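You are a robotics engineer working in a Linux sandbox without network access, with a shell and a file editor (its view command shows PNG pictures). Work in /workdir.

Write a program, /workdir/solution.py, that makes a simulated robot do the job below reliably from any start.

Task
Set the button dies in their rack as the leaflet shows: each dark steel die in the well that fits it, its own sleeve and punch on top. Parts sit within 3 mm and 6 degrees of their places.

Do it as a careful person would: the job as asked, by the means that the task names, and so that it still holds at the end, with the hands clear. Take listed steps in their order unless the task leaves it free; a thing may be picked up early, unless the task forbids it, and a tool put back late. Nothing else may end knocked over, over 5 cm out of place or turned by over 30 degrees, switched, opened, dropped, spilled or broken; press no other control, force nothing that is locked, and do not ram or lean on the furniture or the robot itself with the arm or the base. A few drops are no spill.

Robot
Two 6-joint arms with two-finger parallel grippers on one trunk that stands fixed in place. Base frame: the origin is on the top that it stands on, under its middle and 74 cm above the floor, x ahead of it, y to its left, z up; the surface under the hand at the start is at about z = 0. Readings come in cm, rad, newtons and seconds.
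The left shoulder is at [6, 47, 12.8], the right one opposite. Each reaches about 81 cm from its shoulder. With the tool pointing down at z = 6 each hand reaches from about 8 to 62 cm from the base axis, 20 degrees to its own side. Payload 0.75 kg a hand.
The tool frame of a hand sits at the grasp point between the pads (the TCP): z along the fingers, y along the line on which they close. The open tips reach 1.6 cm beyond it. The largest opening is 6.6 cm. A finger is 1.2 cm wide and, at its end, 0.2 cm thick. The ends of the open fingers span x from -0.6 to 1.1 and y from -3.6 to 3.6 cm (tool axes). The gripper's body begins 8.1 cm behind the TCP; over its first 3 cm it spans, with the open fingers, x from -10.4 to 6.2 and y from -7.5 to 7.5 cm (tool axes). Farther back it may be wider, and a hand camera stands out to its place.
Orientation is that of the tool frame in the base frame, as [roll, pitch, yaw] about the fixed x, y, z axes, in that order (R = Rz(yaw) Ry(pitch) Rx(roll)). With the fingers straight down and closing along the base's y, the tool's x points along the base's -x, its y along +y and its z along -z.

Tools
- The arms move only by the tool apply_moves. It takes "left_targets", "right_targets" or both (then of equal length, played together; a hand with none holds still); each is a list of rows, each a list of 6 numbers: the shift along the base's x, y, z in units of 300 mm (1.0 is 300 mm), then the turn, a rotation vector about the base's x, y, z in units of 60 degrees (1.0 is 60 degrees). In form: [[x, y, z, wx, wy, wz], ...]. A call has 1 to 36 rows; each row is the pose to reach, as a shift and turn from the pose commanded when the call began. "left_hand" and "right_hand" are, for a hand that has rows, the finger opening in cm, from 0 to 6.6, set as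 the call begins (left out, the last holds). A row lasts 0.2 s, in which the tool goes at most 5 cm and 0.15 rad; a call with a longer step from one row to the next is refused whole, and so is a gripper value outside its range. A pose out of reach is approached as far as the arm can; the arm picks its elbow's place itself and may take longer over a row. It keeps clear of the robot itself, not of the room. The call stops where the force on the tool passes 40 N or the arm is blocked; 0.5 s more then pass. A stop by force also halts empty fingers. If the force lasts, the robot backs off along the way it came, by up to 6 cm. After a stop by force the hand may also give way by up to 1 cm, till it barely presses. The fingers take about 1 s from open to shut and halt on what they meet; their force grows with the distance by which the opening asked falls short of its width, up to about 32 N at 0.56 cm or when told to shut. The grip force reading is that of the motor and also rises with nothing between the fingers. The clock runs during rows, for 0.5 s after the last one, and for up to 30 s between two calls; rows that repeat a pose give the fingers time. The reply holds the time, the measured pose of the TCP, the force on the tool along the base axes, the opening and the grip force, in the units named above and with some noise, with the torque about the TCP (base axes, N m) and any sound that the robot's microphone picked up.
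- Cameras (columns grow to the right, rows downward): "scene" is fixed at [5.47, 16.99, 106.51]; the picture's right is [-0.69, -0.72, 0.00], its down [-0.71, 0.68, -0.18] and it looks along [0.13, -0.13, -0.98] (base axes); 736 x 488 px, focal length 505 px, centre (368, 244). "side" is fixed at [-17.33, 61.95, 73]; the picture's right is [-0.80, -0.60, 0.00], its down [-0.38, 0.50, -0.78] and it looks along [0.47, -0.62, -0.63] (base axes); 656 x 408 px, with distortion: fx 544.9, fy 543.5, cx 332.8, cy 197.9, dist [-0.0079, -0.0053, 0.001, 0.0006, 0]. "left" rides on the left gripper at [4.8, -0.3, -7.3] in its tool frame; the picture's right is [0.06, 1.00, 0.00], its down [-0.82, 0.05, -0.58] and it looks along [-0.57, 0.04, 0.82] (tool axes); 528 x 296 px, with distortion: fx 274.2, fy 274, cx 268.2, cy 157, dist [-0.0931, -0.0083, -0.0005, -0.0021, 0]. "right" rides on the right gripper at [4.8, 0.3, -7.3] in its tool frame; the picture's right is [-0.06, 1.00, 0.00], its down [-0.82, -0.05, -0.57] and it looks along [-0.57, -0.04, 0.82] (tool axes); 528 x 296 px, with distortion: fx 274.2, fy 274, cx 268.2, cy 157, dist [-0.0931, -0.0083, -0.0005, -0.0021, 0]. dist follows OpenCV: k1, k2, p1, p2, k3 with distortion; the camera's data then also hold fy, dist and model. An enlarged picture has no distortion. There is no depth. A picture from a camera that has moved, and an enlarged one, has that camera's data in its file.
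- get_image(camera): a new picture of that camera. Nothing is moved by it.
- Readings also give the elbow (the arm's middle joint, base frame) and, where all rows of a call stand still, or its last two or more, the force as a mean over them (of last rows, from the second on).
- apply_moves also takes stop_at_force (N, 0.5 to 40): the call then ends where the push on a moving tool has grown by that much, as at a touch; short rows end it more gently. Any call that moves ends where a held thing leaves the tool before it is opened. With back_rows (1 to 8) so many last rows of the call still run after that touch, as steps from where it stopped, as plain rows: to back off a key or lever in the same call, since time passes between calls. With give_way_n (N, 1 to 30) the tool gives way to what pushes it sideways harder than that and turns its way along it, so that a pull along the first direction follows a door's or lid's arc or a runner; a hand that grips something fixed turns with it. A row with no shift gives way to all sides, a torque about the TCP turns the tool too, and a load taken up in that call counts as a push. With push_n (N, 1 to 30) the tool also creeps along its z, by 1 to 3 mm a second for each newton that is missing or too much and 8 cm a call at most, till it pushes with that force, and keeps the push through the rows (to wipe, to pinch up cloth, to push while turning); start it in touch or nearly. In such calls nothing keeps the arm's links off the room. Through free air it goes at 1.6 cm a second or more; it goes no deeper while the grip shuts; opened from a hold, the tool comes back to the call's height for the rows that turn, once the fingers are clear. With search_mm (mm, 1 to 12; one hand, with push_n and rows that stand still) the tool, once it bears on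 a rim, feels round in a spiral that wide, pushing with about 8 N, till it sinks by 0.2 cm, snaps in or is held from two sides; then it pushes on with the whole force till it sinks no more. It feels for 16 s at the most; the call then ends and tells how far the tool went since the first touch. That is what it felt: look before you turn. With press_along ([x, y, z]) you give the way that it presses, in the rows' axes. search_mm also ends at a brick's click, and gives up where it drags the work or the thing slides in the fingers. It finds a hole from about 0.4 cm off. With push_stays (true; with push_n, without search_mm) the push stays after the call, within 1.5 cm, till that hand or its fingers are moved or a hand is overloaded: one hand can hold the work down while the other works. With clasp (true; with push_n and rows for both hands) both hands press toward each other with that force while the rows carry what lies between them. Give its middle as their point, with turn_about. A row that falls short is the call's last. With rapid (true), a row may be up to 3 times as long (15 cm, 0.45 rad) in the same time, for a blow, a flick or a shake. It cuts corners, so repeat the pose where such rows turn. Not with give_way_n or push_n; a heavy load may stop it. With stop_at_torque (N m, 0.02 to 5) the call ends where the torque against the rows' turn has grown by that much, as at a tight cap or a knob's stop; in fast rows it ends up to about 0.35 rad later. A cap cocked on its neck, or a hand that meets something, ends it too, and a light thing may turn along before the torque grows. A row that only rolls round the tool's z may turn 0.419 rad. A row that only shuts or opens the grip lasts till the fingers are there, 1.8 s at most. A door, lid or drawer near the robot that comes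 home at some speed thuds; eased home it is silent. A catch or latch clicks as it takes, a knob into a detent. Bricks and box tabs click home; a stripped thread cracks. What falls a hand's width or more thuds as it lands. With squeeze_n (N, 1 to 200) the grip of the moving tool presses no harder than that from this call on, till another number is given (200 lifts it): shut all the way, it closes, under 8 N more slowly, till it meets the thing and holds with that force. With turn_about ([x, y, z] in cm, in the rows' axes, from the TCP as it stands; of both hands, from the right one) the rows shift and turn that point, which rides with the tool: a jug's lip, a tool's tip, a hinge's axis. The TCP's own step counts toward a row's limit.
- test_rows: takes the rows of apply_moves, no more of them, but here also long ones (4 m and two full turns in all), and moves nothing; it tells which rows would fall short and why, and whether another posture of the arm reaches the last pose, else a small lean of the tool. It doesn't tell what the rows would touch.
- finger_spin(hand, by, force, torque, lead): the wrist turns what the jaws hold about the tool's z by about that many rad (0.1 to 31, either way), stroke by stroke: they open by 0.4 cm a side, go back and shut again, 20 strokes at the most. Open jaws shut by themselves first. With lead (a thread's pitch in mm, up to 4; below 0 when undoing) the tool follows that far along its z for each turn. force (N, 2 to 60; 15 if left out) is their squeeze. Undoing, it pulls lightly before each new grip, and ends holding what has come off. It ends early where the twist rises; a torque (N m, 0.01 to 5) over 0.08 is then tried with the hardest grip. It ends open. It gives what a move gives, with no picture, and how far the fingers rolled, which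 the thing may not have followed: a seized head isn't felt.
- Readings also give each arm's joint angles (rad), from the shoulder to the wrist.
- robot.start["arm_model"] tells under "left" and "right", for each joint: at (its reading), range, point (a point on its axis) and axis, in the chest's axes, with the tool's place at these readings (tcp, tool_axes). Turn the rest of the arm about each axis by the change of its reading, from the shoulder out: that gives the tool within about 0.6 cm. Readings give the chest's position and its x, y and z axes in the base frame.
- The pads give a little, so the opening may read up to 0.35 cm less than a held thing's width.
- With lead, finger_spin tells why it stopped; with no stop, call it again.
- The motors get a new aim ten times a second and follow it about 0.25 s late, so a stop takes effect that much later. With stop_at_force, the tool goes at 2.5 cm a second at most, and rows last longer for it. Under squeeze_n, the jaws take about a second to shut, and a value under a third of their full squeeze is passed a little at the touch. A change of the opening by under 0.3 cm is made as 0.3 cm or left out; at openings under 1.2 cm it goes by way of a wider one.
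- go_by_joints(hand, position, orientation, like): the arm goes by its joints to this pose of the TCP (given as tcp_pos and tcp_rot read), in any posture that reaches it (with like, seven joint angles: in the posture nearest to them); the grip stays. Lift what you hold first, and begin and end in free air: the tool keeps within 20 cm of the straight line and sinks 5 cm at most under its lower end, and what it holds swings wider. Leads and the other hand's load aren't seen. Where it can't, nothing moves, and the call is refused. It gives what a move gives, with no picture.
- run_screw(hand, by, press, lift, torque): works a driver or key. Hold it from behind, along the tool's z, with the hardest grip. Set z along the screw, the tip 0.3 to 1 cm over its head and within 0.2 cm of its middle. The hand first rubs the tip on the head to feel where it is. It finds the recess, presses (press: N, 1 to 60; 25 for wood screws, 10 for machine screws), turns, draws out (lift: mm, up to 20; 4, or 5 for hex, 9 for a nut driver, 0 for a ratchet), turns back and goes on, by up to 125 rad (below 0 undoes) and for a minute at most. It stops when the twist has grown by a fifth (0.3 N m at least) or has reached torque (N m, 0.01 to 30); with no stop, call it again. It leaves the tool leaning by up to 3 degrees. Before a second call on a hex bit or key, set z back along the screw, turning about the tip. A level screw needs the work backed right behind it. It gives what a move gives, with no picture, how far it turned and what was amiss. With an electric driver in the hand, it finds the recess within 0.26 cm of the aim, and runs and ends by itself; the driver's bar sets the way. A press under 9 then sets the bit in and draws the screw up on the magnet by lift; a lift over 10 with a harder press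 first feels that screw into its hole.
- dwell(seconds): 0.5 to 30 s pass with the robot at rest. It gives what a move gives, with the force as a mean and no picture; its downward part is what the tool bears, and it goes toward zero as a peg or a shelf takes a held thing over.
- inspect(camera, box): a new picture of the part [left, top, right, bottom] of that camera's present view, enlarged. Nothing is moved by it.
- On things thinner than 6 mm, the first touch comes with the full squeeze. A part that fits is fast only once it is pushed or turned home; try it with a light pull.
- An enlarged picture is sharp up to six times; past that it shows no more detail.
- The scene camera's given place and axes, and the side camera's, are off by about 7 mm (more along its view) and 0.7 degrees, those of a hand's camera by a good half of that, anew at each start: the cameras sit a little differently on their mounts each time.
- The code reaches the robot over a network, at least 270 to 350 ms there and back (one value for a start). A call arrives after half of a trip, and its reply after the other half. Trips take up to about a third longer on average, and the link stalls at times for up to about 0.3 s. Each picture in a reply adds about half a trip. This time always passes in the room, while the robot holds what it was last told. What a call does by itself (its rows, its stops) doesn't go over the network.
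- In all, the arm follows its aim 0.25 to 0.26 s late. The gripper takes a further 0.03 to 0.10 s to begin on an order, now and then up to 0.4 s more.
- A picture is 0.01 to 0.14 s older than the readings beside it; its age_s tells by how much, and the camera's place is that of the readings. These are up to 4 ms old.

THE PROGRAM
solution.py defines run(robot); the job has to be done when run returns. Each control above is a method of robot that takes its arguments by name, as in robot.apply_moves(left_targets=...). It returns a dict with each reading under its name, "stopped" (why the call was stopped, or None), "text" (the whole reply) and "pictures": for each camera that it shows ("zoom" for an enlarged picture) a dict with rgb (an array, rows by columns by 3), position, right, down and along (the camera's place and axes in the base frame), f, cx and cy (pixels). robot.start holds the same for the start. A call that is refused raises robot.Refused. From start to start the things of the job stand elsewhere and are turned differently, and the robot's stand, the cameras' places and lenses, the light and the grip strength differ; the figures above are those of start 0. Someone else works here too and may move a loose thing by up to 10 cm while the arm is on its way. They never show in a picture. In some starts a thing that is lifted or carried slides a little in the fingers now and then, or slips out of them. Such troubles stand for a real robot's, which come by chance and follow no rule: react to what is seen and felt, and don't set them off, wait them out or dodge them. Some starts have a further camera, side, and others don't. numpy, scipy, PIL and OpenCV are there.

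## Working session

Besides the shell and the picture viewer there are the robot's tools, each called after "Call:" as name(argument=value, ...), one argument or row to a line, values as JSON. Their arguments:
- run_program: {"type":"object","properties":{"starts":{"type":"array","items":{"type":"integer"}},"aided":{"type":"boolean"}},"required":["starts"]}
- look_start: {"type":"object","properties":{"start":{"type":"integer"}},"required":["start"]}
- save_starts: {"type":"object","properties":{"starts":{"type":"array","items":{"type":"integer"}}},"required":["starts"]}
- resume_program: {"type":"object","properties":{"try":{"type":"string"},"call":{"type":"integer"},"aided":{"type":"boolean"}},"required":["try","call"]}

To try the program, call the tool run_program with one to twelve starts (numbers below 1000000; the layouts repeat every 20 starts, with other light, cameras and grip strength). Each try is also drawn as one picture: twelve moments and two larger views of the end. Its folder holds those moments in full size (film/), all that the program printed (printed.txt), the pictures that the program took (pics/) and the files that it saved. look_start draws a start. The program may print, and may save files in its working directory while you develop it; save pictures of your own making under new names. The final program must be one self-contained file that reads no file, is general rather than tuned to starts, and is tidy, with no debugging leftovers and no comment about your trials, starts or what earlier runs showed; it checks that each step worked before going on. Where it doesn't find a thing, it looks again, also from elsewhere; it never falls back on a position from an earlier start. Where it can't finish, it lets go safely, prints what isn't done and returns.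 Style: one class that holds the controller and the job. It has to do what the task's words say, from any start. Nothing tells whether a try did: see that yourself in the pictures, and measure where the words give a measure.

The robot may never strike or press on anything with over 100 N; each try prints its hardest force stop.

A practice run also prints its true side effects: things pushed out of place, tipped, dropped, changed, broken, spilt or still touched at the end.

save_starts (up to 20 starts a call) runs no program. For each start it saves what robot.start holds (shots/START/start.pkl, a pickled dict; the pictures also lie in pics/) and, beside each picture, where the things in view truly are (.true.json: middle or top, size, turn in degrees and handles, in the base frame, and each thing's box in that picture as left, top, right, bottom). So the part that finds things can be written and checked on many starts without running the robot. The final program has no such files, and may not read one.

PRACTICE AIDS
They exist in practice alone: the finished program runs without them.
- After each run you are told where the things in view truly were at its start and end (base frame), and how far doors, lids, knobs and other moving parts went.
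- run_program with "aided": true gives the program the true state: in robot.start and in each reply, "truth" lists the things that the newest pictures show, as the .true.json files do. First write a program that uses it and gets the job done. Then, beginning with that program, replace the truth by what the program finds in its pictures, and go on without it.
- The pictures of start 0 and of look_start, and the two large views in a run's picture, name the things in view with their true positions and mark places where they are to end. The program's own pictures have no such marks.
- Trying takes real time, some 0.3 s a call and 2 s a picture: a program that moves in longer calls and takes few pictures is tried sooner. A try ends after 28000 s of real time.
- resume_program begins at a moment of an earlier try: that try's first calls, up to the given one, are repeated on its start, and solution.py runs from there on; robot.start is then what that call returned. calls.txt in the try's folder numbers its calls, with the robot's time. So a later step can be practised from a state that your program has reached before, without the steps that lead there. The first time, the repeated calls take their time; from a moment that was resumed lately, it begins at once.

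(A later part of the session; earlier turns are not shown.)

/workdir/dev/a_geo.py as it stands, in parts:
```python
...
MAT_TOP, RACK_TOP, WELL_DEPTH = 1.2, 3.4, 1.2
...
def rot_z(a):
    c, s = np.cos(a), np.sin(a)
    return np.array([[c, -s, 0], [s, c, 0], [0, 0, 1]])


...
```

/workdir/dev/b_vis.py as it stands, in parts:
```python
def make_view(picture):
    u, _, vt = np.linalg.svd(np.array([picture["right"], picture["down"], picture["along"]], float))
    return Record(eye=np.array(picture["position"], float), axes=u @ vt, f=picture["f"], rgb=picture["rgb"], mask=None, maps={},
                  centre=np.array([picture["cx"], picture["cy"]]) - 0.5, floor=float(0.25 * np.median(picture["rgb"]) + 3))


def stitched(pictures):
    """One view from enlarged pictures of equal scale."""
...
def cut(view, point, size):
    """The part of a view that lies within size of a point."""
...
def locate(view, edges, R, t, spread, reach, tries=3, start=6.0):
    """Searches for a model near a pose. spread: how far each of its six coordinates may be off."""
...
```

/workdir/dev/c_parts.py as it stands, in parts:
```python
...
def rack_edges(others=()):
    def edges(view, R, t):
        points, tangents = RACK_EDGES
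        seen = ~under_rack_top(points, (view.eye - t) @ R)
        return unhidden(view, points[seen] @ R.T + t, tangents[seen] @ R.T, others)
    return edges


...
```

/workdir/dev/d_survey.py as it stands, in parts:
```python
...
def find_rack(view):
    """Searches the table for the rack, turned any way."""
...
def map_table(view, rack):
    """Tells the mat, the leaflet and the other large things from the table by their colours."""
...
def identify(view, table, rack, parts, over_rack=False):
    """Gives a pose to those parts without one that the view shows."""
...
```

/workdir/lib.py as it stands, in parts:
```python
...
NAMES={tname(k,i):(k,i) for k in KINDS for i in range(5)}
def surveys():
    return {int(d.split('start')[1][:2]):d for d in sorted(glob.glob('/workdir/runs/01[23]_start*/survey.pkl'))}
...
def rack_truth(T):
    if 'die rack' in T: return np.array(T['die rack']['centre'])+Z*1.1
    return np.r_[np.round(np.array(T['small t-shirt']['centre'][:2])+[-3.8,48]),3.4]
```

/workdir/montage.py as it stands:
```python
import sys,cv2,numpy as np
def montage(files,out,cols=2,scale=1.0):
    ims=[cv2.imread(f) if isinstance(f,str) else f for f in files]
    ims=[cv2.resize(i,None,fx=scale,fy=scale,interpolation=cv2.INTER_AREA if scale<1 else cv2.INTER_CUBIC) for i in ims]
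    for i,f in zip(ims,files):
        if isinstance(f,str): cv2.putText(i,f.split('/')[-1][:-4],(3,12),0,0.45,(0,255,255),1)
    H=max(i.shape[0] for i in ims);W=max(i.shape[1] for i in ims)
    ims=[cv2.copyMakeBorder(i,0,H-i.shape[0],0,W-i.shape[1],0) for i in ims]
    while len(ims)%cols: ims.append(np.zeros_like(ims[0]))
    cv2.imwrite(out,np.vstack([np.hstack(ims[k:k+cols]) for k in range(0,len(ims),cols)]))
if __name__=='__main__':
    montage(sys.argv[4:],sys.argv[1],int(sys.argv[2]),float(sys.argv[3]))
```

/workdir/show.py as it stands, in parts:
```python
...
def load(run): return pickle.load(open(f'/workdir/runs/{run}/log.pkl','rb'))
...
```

```bash
cd /workdir; cat lib.py; cat dev/r3.py; cat t5.py; cat show.py; ls runs
```

```text
import pickle,glob,time,sys
for _f in sorted(glob.glob('/workdir/dev/[a-w]_*.py')): exec(compile(open(_f).read(),_f,'exec'))
from montage import montage
np.set_printoptions(precision=2,suppress=True,linewidth=200)
def tname(k,i): return SIZES[i]+{'die':' button die','sleeve':' die sleeve','punch':' die punch'}[k]
NAMES={tname(k,i):(k,i) for k in KINDS for i in range(5)}
def surveys():
    return {int(d.split('start')[1][:2]):d for d in sorted(glob.glob('/workdir/runs/01[23]_start*/survey.pkl'))}
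def draw(view,P,scale=1,txt='',crop=None,col=(0,255,0),gain=1):
    im=cv2.resize(np.clip(view.rgb[...,::-1]*gain,0,255).astype(np.uint8),None,fx=scale,fy=scale,interpolation=cv2.INTER_CUBIC)
    uv=(project(view,P)+.5)*scale-.5
    for u,v in uv: cv2.circle(im,(int(round(u*4)),int(round(v*4))),3,col,-1,shift=2)
    if crop:
        c=np.round((uv.max(0)+uv.min(0))/2).astype(int)+crop; im=cv2.copyMakeBorder(im,crop,crop,crop,crop,0); c=np.clip(c,crop,np.array(im.shape[1::-1])-crop); im=im[c[1]-crop:c[1]+crop,c[0]-crop:c[0]+crop].copy()
    cv2.putText(im,txt,(3,14),0,.45,(0,255,255),1); return im

def mosaic(T):
    return make_view({**T[0],'rgb':np.hstack([np.vstack([T[0]['rgb'],T[1]['rgb']]),np.vstack([T[2]['rgb'],T[3]['rgb']])])})

def rack_truth(T):
    if 'die rack' in T: return np.array(T['die rack']['centre'])+Z*1.1
    return np.r_[np.round(np.array(T['small t-shirt']['centre'][:2])+[-3.8,48]),3.4]
def run(robot):
    s=E(robot); rng=np.random.default_rng(1); rec=[]
    for h,g in SIDE.items():
        p=np.array([30,g*(9 if h=='left' else 4),8.]); R=down(-g*1.57)
        s.go(h,p,R); s.reach(h,p,R)
        def cmd(qs,tag):
            pc,Rc=s.cmd[h]; rows=[]
            for q in qs:
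                c=forward(h,q); rows.append([float(v) for v in np.r_[(c[0]-pc)/30,turn_of(c[1]@Rc.T)/(np.pi/3)]])
            s.r=robot.apply_moves(**{h+'_targets':rows}); s.cmd[h]=c
            rec.append((h,tag,s.r['time_s'],q,s.read(h)))
        dz=inverse(h,p-Z*.1,R)-inverse(h,p,R); print(h,dz*1e4)
        K=np.array([.013,.036,.028,-.02,-.022,.02]); K[[1,2,4]]=np.abs(K[[1,2,4]])*np.sign(dz[[1,2,4]])
        for style in 'ABCD':
            for i in range(14):
                pt=p+rng.uniform(-.2,.2,3); q=inverse(h,pt,R)
                seq={'A':[1,1,0],'B':[1.3,1.3,.6,.2,0,0],'C':[1,2,2,1,0,0],'D':[1,1,1,.66,.33,0]}[style]
                cmd([q-a*K for a in seq],style+'h')
                s.r=robot.dwell(seconds=.7); rec.append((h,style+'d',s.r['time_s'],q,s.read(h)))
                n=1+2*(i%2); cmd([inverse(h,pt-Z*.7*(j+1)/n,R) for j in range(n)],style+'p%d'%n)
        s.go(h,[30,45*g,25],down(0))
    pickle.dump(rec,open('rec.pkl','wb'))
from lib import *
ims=[]; cv2.setNumThreads(1)
SV={**{int(d.split('start')[1][:2]):d for d in sorted(glob.glob('runs/014_start*/survey.pkl'))},**surveys()}
if len(sys.argv)>2: SV={k:SV[k] for k in eval(sys.argv[2])}
for st,d in list(SV.items())[int(sys.argv[1])::2]:
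    D=pickle.load(open(d,'rb')); v=stitched(D['tiles']); t0=time.time(); f=find_rack(make_view(D['plain']))
    f2=locate(cut(v,f.t,20),rack_edges(),f.R,f.t,[1,1,2,.012,.012,.03],0,1,3); c=rack_truth(D['truth'])
    v.eye=v.eye+Z*(RACK_TOP-f2.t[2]); rack=Record(R=rot_z(np.arctan2(f2.R[1,0],f2.R[0,0])),t=np.r_[f2.t[:2],RACK_TOP])
    tb=map_table(v,rack); t1=time.time()
    parts=[Record(kind=k,size=i,R=None,t=None,n=n) for n,(k,i) in NAMES.items()]; identify(v,tb,rack,parts); msg=[]; E=[]
    for p in parts:
        T=D['truth'][p.n]
        if p.t is None: msg.append(f'MISSING {p.kind}{p.size}/{T["tilt"]}'); continue
        err=np.linalg.norm(((p.t-rack.t)@rack.R+c-T['centre'])[:2]); tl=np.degrees(tilt_of(p.R)); E.append(err)
        if err>.8 or abs(tl-T['tilt'])>12: msg.append(f'WRONG {p.kind}{p.size} d{err:.1f} tilt{tl:.0f}/{T["tilt"]} s{p.fit.score:.2f}')
        elif T['tilt']: msg.append(f'{p.kind}{p.size} s{p.fit.score:.2f}')
    print(st,'t%.0f'%(time.time()-t1),'maxerr %.2f'%max(E),*msg,flush=True)
import pickle,sys,cv2
from montage import montage
def load(run): return pickle.load(open(f'/workdir/runs/{run}/log.pkl','rb'))
def bgr(e):
    im=e['pic']['rgb'][...,::-1].copy(); return im
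if __name__=='__main__':
    L=[e for e in load(sys.argv[1]) if 'pic' in e]
    if len(sys.argv)==2: print([(i,e['tag']) for i,e in enumerate(L)])
    else:
        ims=[]
        for i in eval(sys.argv[2]):
            im=bgr(L[i]); cv2.putText(im,f"{i} {L[i]['tag']}",(3,14),0,.5,(0,255,255),1); ims.append(im)
        montage(ims,'/workdir/view/a.png',int(sys.argv[3]),float(sys.argv[4]))
002_start6
003_start13
004_start0
005_start7
006_start1
006_start2
006_start5
007_start0
007_start7
008_start0
009_start0
010_start0
011_start0
012_start20
012_start21
012_start22
012_start23
012_start24
012_start25
012_start26
012_start27
012_start28
012_start29
013_start27
013_start30
013_start31
013_start32
013_start33
013_start34
013_start35
013_start36
013_start37
013_start38
013_start39
014_start42
014_start44
014_start46
014_start47
014_start48
014_start49
014_start51
014_start52
014_start54
014_start56
015_start30
```

View /workdir/start0/pics/000_scene.png

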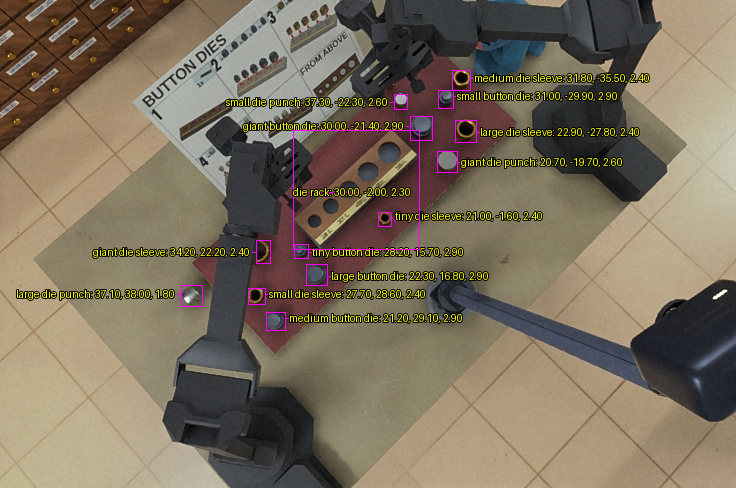

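View /workdir/start0/pics/000_side.png

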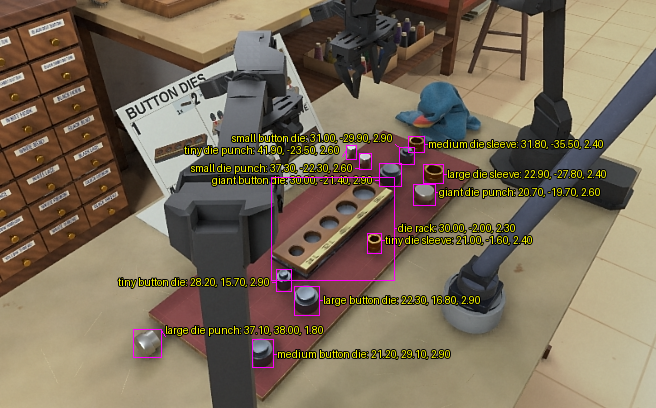

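```bash
cd /workdir; python3 show.py 008_start0; cat runs/008_start0/printed.txt | head -120; cat montage.py
```

```text
[(0, 'finger'), (1, 'finger'), (2, 'rack'), (3, 'rack'), (4, 'finger'), (5, 'finger'), (6, 'rack'), (7, 'rack'), (8, 'above'), (9, 'around'), (10, 'shut'), (11, 'held'), (12, 'over'), (13, 'over'), (14, 'near'), (15, 'in'), (16, 'in'), (17, 'after'), (18, 'above'), (19, 'around'), (20, 'shut'), (21, 'held'), (22, 'over'), (23, 'over'), (24, 'near'), (25, 'in'), (26, 'in'), (27, 'near'), (28, 'in'), (29, 'in'), (30, 'near'), (31, 'in'), (32, 'in'), (33, 'after'), (34, 'above'), (35, 'around'), (36, 'shut'), (37, 'held'), (38, 'over'), (39, 'over'), (40, 'near'), (41, 'in'), (42, 'in'), (43, 'near'), (44, 'in'), (45, 'in'), (46, 'near'), (47, 'in'), (48, 'in'), (49, 'after'), (50, 'above'), (51, 'around'), (52, 'shut'), (53, 'held'), (54, 'over'), (55, 'over'), (56, 'near'), (57, 'in'), (58, 'in'), (59, 'near'), (60, 'in'), (61, 'in'), (62, 'near'), (63, 'in'), (64, 'in'), (65, 'after'), (66, 'above'), (67, 'around'), (68, 'shut'), (69, 'held'), (70, 'over'), (71, 'over'), (72, 'near'), (73, 'in'), (74, 'in'), (75, 'after'), (76, 'above'), (77, 'around'), (78, 'shut'), (79, 'held'), (80, 'over'), (81, 'over'), (82, 'near'), (83, 'in'), (84, 'in'), (85, 'near'), (86, 'in'), (87, 'in'), (88, 'near'), (89, 'in'), (90, 'in'), (91, 'after')]
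   grip 2.0 1.96 0.1 [-0.   -0.02 -0.38] [1.6, -1.7, 0.0] 
   grip 6.6 6.61 0.1 [-0.04  0.01 -0.05] [1.4, -2.9, 2.0] 
mount left [-0.66 -0.47  0.41] 0.9358388502714079
calib left 0.81 [-0.06 -0.05 -0.03] [-0.84 -0.82  0.4 ] [ 0.18 -0.4   0.7  -0.21 -1.    0.61]
calib left 0.76 [0.13 0.03 0.12] [-0.82  1.27 -0.1 ] [-0.19 -0.39  0.57  0.49 -0.88  0.05]
   grip 2.0 2.02 0.0 [0.07 0.11 0.04] [-1.3, -2.7, -0.6] 
   grip 6.6 6.55 0.1 [-0.04  0.05 -0.01] [-1.0, -1.9, 0.6] 
mount right [ 0.05 -0.3   0.22] 0.9216669419482906
calib right 0.8 [ 0.18 -0.1  -0.08] [-0.71 -1.    0.02] [ 0.24  0.08  0.02 -1.16 -0.08  0.52]
calib right 0.77 [-0.03  0.    0.03] [-0.22 -0.27  0.  ] [ 0.33  0.07  0.01 -1.32 -0.05  0.65]
giant button die
   right 45.5 [ 30.18 -21.25   4.08] err [-0.06 -0.1  -0.02] [ 0.06 -0.07  0.43] F [-1.0, 1.2, 2.2] 6.55 0.0 
   grip 0 4.56 18.4 [0.01 0.03 0.02] [-3.4, -3.3, 0.5] 
   right 51.6 [ 30.32 -21.07  11.92] err [ 0.08  0.08 -0.18] [-0.19  0.25  0.29] F [0.9, 0.2, -7.3] 4.56 19.2 
   in hand [0.45 0.   1.22] 0
   over [ 0.1  -0.1   1.55] 0
  off (0, 0) [-0.1   0.1   0.15] 0
   right 63.2 [ 30.65 -11.74   5.93] err [0.08 0.01 0.03] [ 0.09  0.16 -0.16] F [1.1, 1.2, -0.4] 4.56 18.9 
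      0.3 [ 0.    0.   -0.35] 0
   right 65.2 [ 30.57 -11.74   5.47] err [0.01 0.02 0.07] [ 0.1   0.05 -0.2 ] F [1.5, -0.1, -1.5] 4.56 18.8 
      0.8 [ 0.    0.   -0.75] 0
   grip 5.6 5.57 0.0 [-0.06  0.03 -0.03] [0.6, -0.1, 1.0] 
   end [ 0.    0.   -1.15] [2.2, 5.5] 0 (array([30. , -2. ,  2.3]), 0)
small button die
   right 78.1 [ 31.1  -29.79   4.26] err [-0.15 -0.14  0.16] [-0.17 -0.16  0.36] F [0.2, -0.2, 1.9] 5.07 0.0 
   grip 0 3.05 18.2 [0.07 0.07 0.01] [-1.3, -1.1, -0.3] 
   right 84.3 [ 31.39 -29.56  12.25] err [0.14 0.09 0.15] [ 0.12 -0.22 -0.07] F [0.9, 0.8, -5.2] 3.05 17.9 
   in hand [0.52 0.04 1.25] 0
   over [ 0.1  -0.15  2.05] 1
  off (0.35, 0) [0.4  0.05 0.05] 0
   right 100.1 [30.96  5.25  6.17] err [ 0.05 -0.02  0.39] [ 0.03 -0.06 -0.31] F [-3.8, -7.7, 0.5] 3.05 17.9 
      0.3 [0.4  0.05 0.05] 0
   right 102.5 [30.96  5.29  6.14] err [0.05 0.02 0.86] [ 0.49 -0.28 -0.51] F [1.2, 2.5, 14.7] 3.05 18.5 
      0.8 [ 0.4   0.05 -0.05] 1
  off (0, 0.25) [0.1  0.35 0.45] 1
   right 109.0 [30.63  5.47  6.02] err [ 0.07 -0.05  0.24] [ 0.21 -0.   -0.47] F [4.9, 9.8, 3.9] 3.05 17.9 
      0.3 [ 0.1   0.15 -0.15] 0
   right 111.3 [30.62  5.29  5.83] err [ 0.06 -0.23  0.55] [ 0.03  0.06 -0.34] F [-5.8, -14.0, 5.9] 3.05 17.8 
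      0.8 [ 0.    0.05 -0.25] 4
  off (0, 0) [0.   0.05 0.25] 4
   right 118.1 [30.59  5.32  5.87] err [0.03 0.05 0.09] [0.08 0.06 0.12] F [5.1, 12.3, -1.4] 3.05 18.1 
      0.3 [ 0.    0.05 -0.25] 4
   right 120.0 [30.58  5.31  5.87] err [0.02 0.04 0.59] [ 0.6  -0.16  0.03] F [5.6, 10.5, 2.2] 3.05 18.3 
      0.8 [ 0.    0.05 -0.25] 5
   grip 4.1 4.14 0.0 [ 0.06  0.09 -0.13] [5.0, 10.1, 0.0] 
   end [ 0.   -0.35 -0.75] [2.1, 6.6] 20 (array([30. , -2. ,  2.3]), 0)
tiny button die
   left 140.2 [28.06 15.26  4.19] err [-0.14 -0.09  0.09] [ 0.22  0.14 -0.22] F [-0.5, -0.7, 2.1] 4.59 0.0 
   grip 0 2.49 17.8 [ 0.11  0.15 -0.13] [2.4, -2.3, 1.7] 
   left 146.6 [28.34 15.15 12.01] err [ 0.14 -0.2  -0.09] [0.07 0.07 0.36] F [0.0, -1.0, -5.1] 2.49 18.1 
   in hand [ 0.25 -0.04  1.01] 0
   over [ 0.   -0.1   1.65] 0
  off (0, -0.35) [ 0.1  -0.5   0.55] 1
   left 157.6 [30.55  8.86  6.09] err [-0.11  0.    0.21] [-0.15  0.09 -0.12] F [-0.3, 1.1, 5.2] 2.49 17.5 
      0.3 [-0.1  -0.3  -0.05] 0
   left 160.0 [30.61  8.94  5.96] err [-0.05  0.08  0.58] [-0.15 -0.1  -0.3 ] F [-0.3, 2.9, 12.5] 2.52 18.7 
      0.8 [ 0.   -0.2  -0.15] 8
  off (-0.25, 0) [-0.2   0.1   0.45] 8
   left 166.9 [30.45  9.26  5.97] err [0.04 0.05 0.08] [ 0.25 -0.21  0.05] F [0.5, 0.6, 3.2] 2.52 18.7 
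      0.3 [-0.2   0.1  -0.05] 8
   left 169.0 [30.66  9.36  5.32] err [ 0.25  0.16 -0.06] [ 0.2 -0.1  0.4] F [1.3, -1.1, 1.0] 2.52 18.7 
      0.8 [ 0.    0.2  -0.75] 8
  off (0, 0) [0.1  0.2  0.55] 8
   left 175.2 [30.55  9.2   6.01] err [-0.11 -0.01  0.12] [ 0.08 -0.09  0.16] F [0.8, -0.3, 1.3] 2.52 18.6 
      0.3 [-0.1   0.   -0.05] 8
   left 177.4 [30.71  9.33  5.52] err [0.05 0.12 0.14] [-0.03  0.08  0.17] F [0.6, -0.2, 0.6] 2.52 18.6 
      0.8 [ 0.    0.1  -0.55] 8
   grip 3.6 3.61 0.1 [-0.    0.02 -0.07] [-0.6, 0.6, 0.2] 
   end [ 0.    0.   -1.15] [2.2, 5.5] 0 (array([30. , -2. ,  2.3]), 0)
small die sleeve
   left 191.6 [27.83 28.64  3.85] err [-0.22  0.04  0.05] [ 0.15 -0.01 -0.12] F [1.6, -0.7, 1.5] 5.12 0.1 
   grip 0 3.02 18.4 [ 0.09 -0.03  0.02] [-1.9, 2.0, 0.8] 
   left 198.0 [28.22 28.52 11.99] err [ 0.17 -0.08  0.19] [-0.19 -0.25  0.1 ] F [1.4, -0.3, -3.6] 3.02 18.4 
   in hand [ 0.42 -0.02  1.29] 1
   over [ 0.   -0.05  1.6 ] 1
  off (0.35, 0) [ 0.   -0.15  0.4 ] 1
   left 212.8 [30.69  4.14  8.06] err [-0.31 -0.28  0.41] [-0.45 -0.15 -0.19] F [-0.1, -3.3, 11.2] 3.05 18.6 
      0.3 [ 0.   -0.25  0.1 ] 7
   left 215.1 [30.69  4.11  7.77] err [-0.31 -0.31  0.62] [-0.79 -0.33 -0.58] F [-1.0, -2.2, 11.1] 3.05 18.3 
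      0.8 [ 0.   -0.25  0.1 ] 6
  off (0, 0.25) [-0.1   0.35  0.7 ] 7
   left 221.5 [30.7   4.72  7.86] err [0.05 0.06 0.2 ] [-0.45 -0.27  0.05] F [1.5, -3.2, 6.4] 3.05 18.0 
      0.3 [0.   0.35 0.2 ] 11
   left 223.9 [30.67  4.47  7.72] err [ 0.02 -0.2   0.57] [-0.96 -0.84 -0.06] F [-1.9, 2.1, 4.5] 3.05 18.6 
      0.8 [0.   0.05 0.1 ] 14
  off (0.15, 0) [0.2  0.05 0.7 ] 13
   left 229.3 [30.68  4.42  7.69] err [-0.12  0.    0.03] [ 0.01 -0.04  0.04] F [-1.6, 2.5, 4.7] 3.02 18.2 
      0.3 [0.   0.05 0.1 ] 13
   left 231.2 [30.7   4.34  7.57] err [-0.1  -0.08  0.42] [-0.27  0.07 -0.18] F [-0.2, -1.4, 10.9] 3.05 18.4 
      0.8 [ 0.   -0.05  0.1 ] 13
   grip 4.1 4.12 0.1 [ 0.01 -0.04  0.  ] [1.3, -3.9, 0.3] 
   end [14.5   0.75 -5.2 ] [-0.4, 3.5] 90 (array([30. , -2. ,  2.3]), 0)
tiny die sleeve
   left 244.3 [20.96 -2.    3.71] err [-0.04 -0.05 -0.09] [ 0.1  -0.14 -0.34] F [0.3, -1.3, 2.1] 4.62 0.0 
   grip 0 2.52 17.4 [ 0.11 -0.05  0.34] [-0.4, 1.1, 0.5] 
   left 251.6 [20.9  -2.02 11.73] err [-0.1  -0.07 -0.07] [-0.13  0.06  0.25] F [1.5, -1.6, -2.8] 2.52 17.6 
   in hand [ 0.53 -0.1   1.63] 0
   over [0.  0.1 1.1] 1
  off (0, 0) [-0.2 -0.1  0.3] 1
   left 262.4 [30.6  8.9  8.1] err [ 0.03  0.   -0.12] [ 0.07 -0.32 -0.27] F [0.4, -0.7, 2.1] 2.52 18.1 
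      0.3 [ 0.   0.  -0.4] 1
   left 264.1 [30.66  8.9   7.62] err [ 0.09  0.   -0.09] [-0.15 -0.09  0.03] F [1.0, -2.0, 4.1] 2.52 17.3 
      0.8 [ 0.   0.  -0.9] 0
   grip 3.6 3.61 0.1 [-0.03 -0.02  0.01] [-0.9, 1.2, -1.6] 
   end [ 0.   0.  -0.9] [4.6, 7.0] 0 (array([30. , -2. ,  2.3]), 0)
small die punch
   right 283.3 [ 37.26 -21.98   4.5 ] err [-0.17 -0.01  0.  ] [-0.02 -0.13  0.12] F [0.0, 0.3, 2.1] 4.73 0.1 
   grip 0 2.6 17.6 [0.03 0.01 0.02] [-2.3, -2.8, 0.6] 
   right 289.6 [ 37.53 -21.84  12.58] err [0.1  0.14 0.08] [ 0.16  0.05 -0.01] F [0.0, 1.0, -3.5] 2.6 17.7 
   in hand [0.29 0.02 1.88] 0
   over [ 0.   -0.15  0.9 ] 0
  off (0, 0.35) [0.1  0.15 0.2 ] 0
   right 304.3 [30.49  5.5   9.77] err [-0.13  0.1  -0.15] [-0.3   0.26 -0.18] F [2.2, 3.6, -1.5] 2.6 17.7 
      0.3 [-0.1   0.35 -0.6 ] 0
   right 306.3 [30.61  5.51  9.94] err [-0.01  0.11  0.52] [ 0.38 -0.26  0.28] F [5.7, 9.4, -0.1] 2.6 17.6 
      0.8 [ 0.1   0.45 -0.3 ] 1
  off (0.25, 0) [ 0.4  -0.05  0.1 ] 0
   right 313.3 [30.98  5.06  9.97] err [0.11 0.01 0.05] [-0.32  0.09  0.15] F [4.7, 10.7, 0.1] 2.6 17.5 
      0.3 [ 0.4  -0.05 -0.2 ] 0
   right 315.2 [30.93  5.22  9.43] err [0.06 0.17 0.01] [-0.32  0.08  0.17] F [5.2, 9.7, -1.3] 2.6 17.9 
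import sys,cv2,numpy as np
def montage(files,out,cols=2,scale=1.0):
    ims=[cv2.imread(f) if isinstance(f,str) else f for f in files]
    ims=[cv2.resize(i,None,fx=scale,fy=scale,interpolation=cv2.INTER_AREA if scale<1 else cv2.INTER_CUBIC) for i in ims]
    for i,f in zip(ims,files):
        if isinstance(f,str): cv2.putText(i,f.split('/')[-1][:-4],(3,12),0,0.45,(0,255,255),1)
    H=max(i.shape[0] for i in ims);W=max(i.shape[1] for i in ims)
    ims=[cv2.copyMakeBorder(i,0,H-i.shape[0],0,W-i.shape[1],0) for i in ims]
    while len(ims)%cols: ims.append(np.zeros_like(ims[0]))
    cv2.imwrite(out,np.vstack([np.hstack(ims[k:k+cols]) for k in range(0,len(ims),cols)]))
if __name__=='__main__':
    montage(sys.argv[4:],sys.argv[1],int(sys.argv[2]),float(sys.argv[3]))
```

```bash
cd /workdir; python3 show.py 008_start0 "[8,11,12,14,17,67,70,72,75,79,80,82]" 3 0.8
```

```text
(no output)
```

View /workdir/view/a.png

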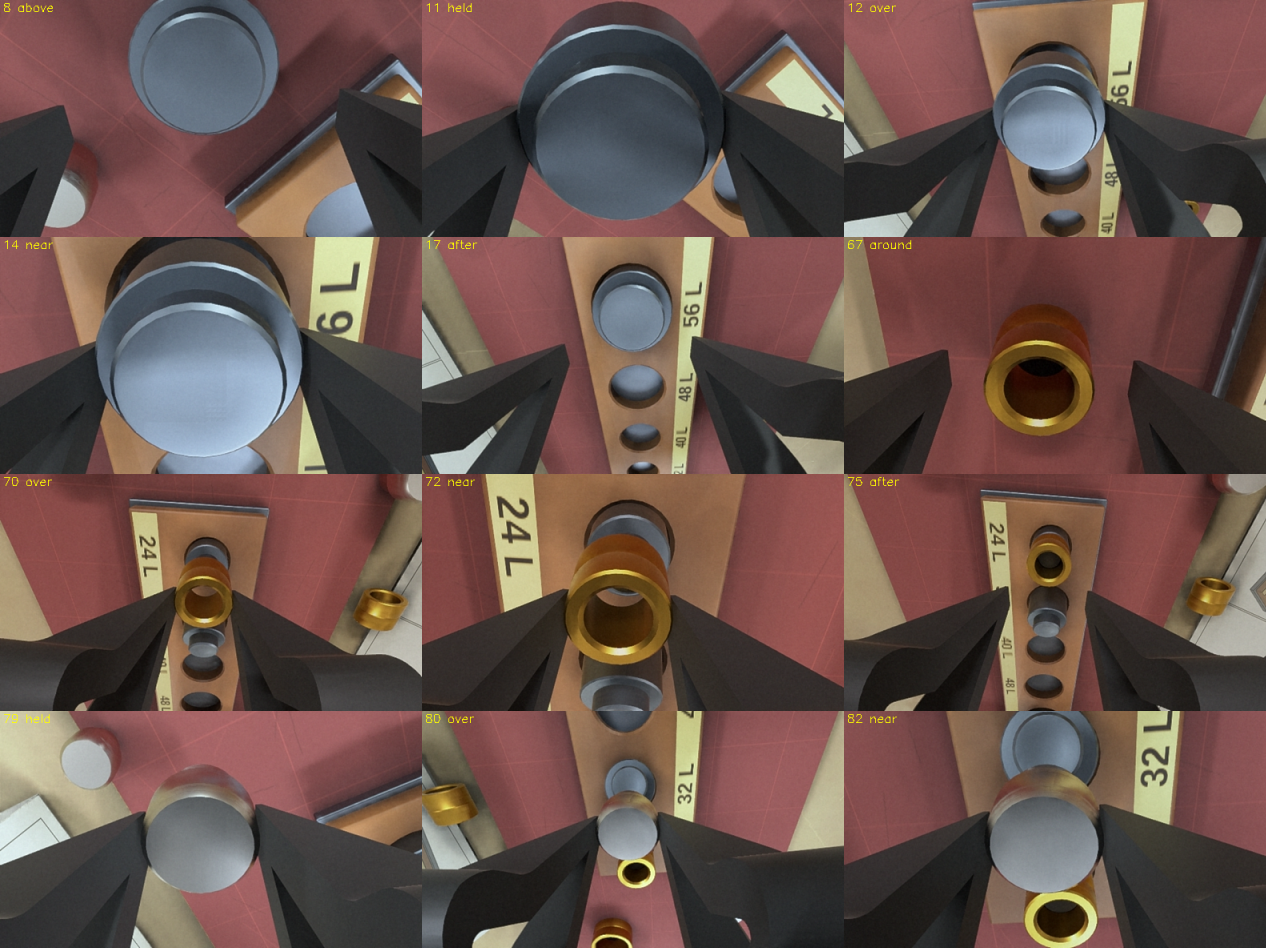

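```bash
cd /workdir; cat > t8.py <<'E'
from lib import *
cv2.setNumThreads(1)
out={}
for st,d in list(surveys().items())[int(sys.argv[1])::2]:
    D=pickle.load(open(d,'rb')); v=stitched(D['tiles']); f=find_rack(make_view(D['plain']))
    f2=locate(cut(v,f.t,20),rack_edges(),f.R,f.t,[1,1,2,.012,.012,.03],0,1,3); c=rack_truth(D['truth'])
    v.eye=v.eye+Z*(RACK_TOP-f2.t[2])+np.r_[(c-f2.t)[:2],0]; rack=Record(R=rot_z(np.arctan2(f2.R[1,0],f2.R[0,0])),t=np.r_[c[:2],RACK_TOP])
    tb=map_table(v,rack)
    parts=[Record(kind=k,size=i,R=None,t=None,n=n) for n,(k,i) in NAMES.items()]; identify(v,tb,rack,parts)
    pickle.dump((rack,tb,parts,D['truth']),open(f'cache/w{st-20}.pkl','wb'))
E
mkdir -p cache; (python3 t8.py 0 & python3 t8.py 1; wait) 2>&1 | tail; ls cache
python3 - <<'E'
import pickle,numpy as np
L=pickle.load(open('/workdir/runs/008_start0/log.pkl','rb'))
for e in [e for e in L if 'pic' in e][10:13]:
    print({k:(v.shape if k=='rgb' else v) for k,v in e['pic'].items()}, e['p'])
S=pickle.load(open('/workdir/shots/0/start.pkl','rb')); print(S.keys()); print({k:(v.shape if k=='rgb' else v) for k,v in S['pictures']['left'].items()})
E
head -5 runs/008_start0/calls.txt; grep -n inspect runs/008_start0/calls.txt | head -4; cat runs/008_start0/pics/*left*.json | head -c 1500
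```

```text
w0.pkl
w1.pkl
w10.pkl
w11.pkl
w12.pkl
w13.pkl
w14.pkl
w15.pkl
w16.pkl
w17.pkl
w18.pkl
w19.pkl
w2.pkl
w3.pkl
w4.pkl
w5.pkl
w6.pkl
w7.pkl
w8.pkl
w9.pkl
{'position': array([ 26.68, -24.31,  11.47]), 'right': array([-0.6653,  0.7464,  0.0181]), 'down': array([0.6187, 0.5376, 0.5729]), 'along': array([ 0.4179,  0.3924, -0.8194]), 'f': 512.0, 'cx': 269.4, 'cy': 230.7, 'age_s': 0.028, 'rgb': (296, 528, 3)} [ 30.31320367 -21.11132758   4.10825603]
{'position': array([ 26.73, -24.29,  19.35]), 'right': array([-0.6769,  0.7358,  0.0208]), 'down': array([0.6131, 0.548 , 0.5689]), 'along': array([ 0.4073,  0.3978, -0.8221]), 'f': 512.0, 'cx': 269.4, 'cy': 230.7, 'age_s': 0.018, 'rgb': (296, 528, 3)} [ 30.32070076 -21.07043695  11.91626785]
{'position': array([ 30.32, -16.63,  15.1 ]), 'right': array([-0.9976,  0.0659,  0.0187]), 'down': array([0.0645, 0.8097, 0.5833]), 'along': array([ 0.0233,  0.5832, -0.812 ]), 'f': 278.1, 'cx': 267.4, 'cy': 188.2, 'age_s': 0.036, 'rgb': (296, 528, 3)} [ 30.66657768 -11.85091543   7.74723734]
dict_keys(['stopped', 'text', 'time_s', 'left_tcp_pos', 'left_tcp_rot', 'left_force', 'left_ft_torque', 'left_width', 'left_grip_force', 'left_joint angles', 'left_elbow', 'right_tcp_pos', 'right_tcp_rot', 'right_force', 'right_ft_torque', 'right_width', 'right_grip_force', 'right_joint angles', 'right_elbow', 'chest position', 'chest axes', 'pictures', 'arm_model'])
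{'position': array([28.26, 11.99, 30.03]), 'right': array([-0.0551,  0.9984,  0.0126]), 'down': array([0.8221, 0.0382, 0.5681]), 'along': array([ 0.5667,  0.0417, -0.8229]), 'f': 274.2, 'cx': 268.2, 'cy': 157.0, 'fy': 274.0, 'dist': array([-0.0931, -0.0083, -0.0005, -0.0021,  0.    ]), 'model': 'radial', 'age_s': 0.047, 'rgb': (296, 528, 3)}
1 3.4 s apply_moves
2 5.3 s apply_moves
3 7.1 s apply_moves
4 7.4 s inspect
5 9.4 s apply_moves
4:4 7.4 s inspect
6:6 9.8 s inspect
8:8 11.4 s inspect
10:10 16.1 s inspect
{"position": [28.26, 11.99, 30.03], "right": [-0.0551, 0.9984, 0.0126], "down": [0.8221, 0.0382, 0.5681], "along": [0.5667, 0.0417, -0.8229], "f": 274.2, "cx": 268.2, "cy": 157.0, "fy": 274.0, "dist": [-0.0931, -0.0083, -0.0005, -0.0021, 0], "model": "radial", "age_s": 0.047}
```

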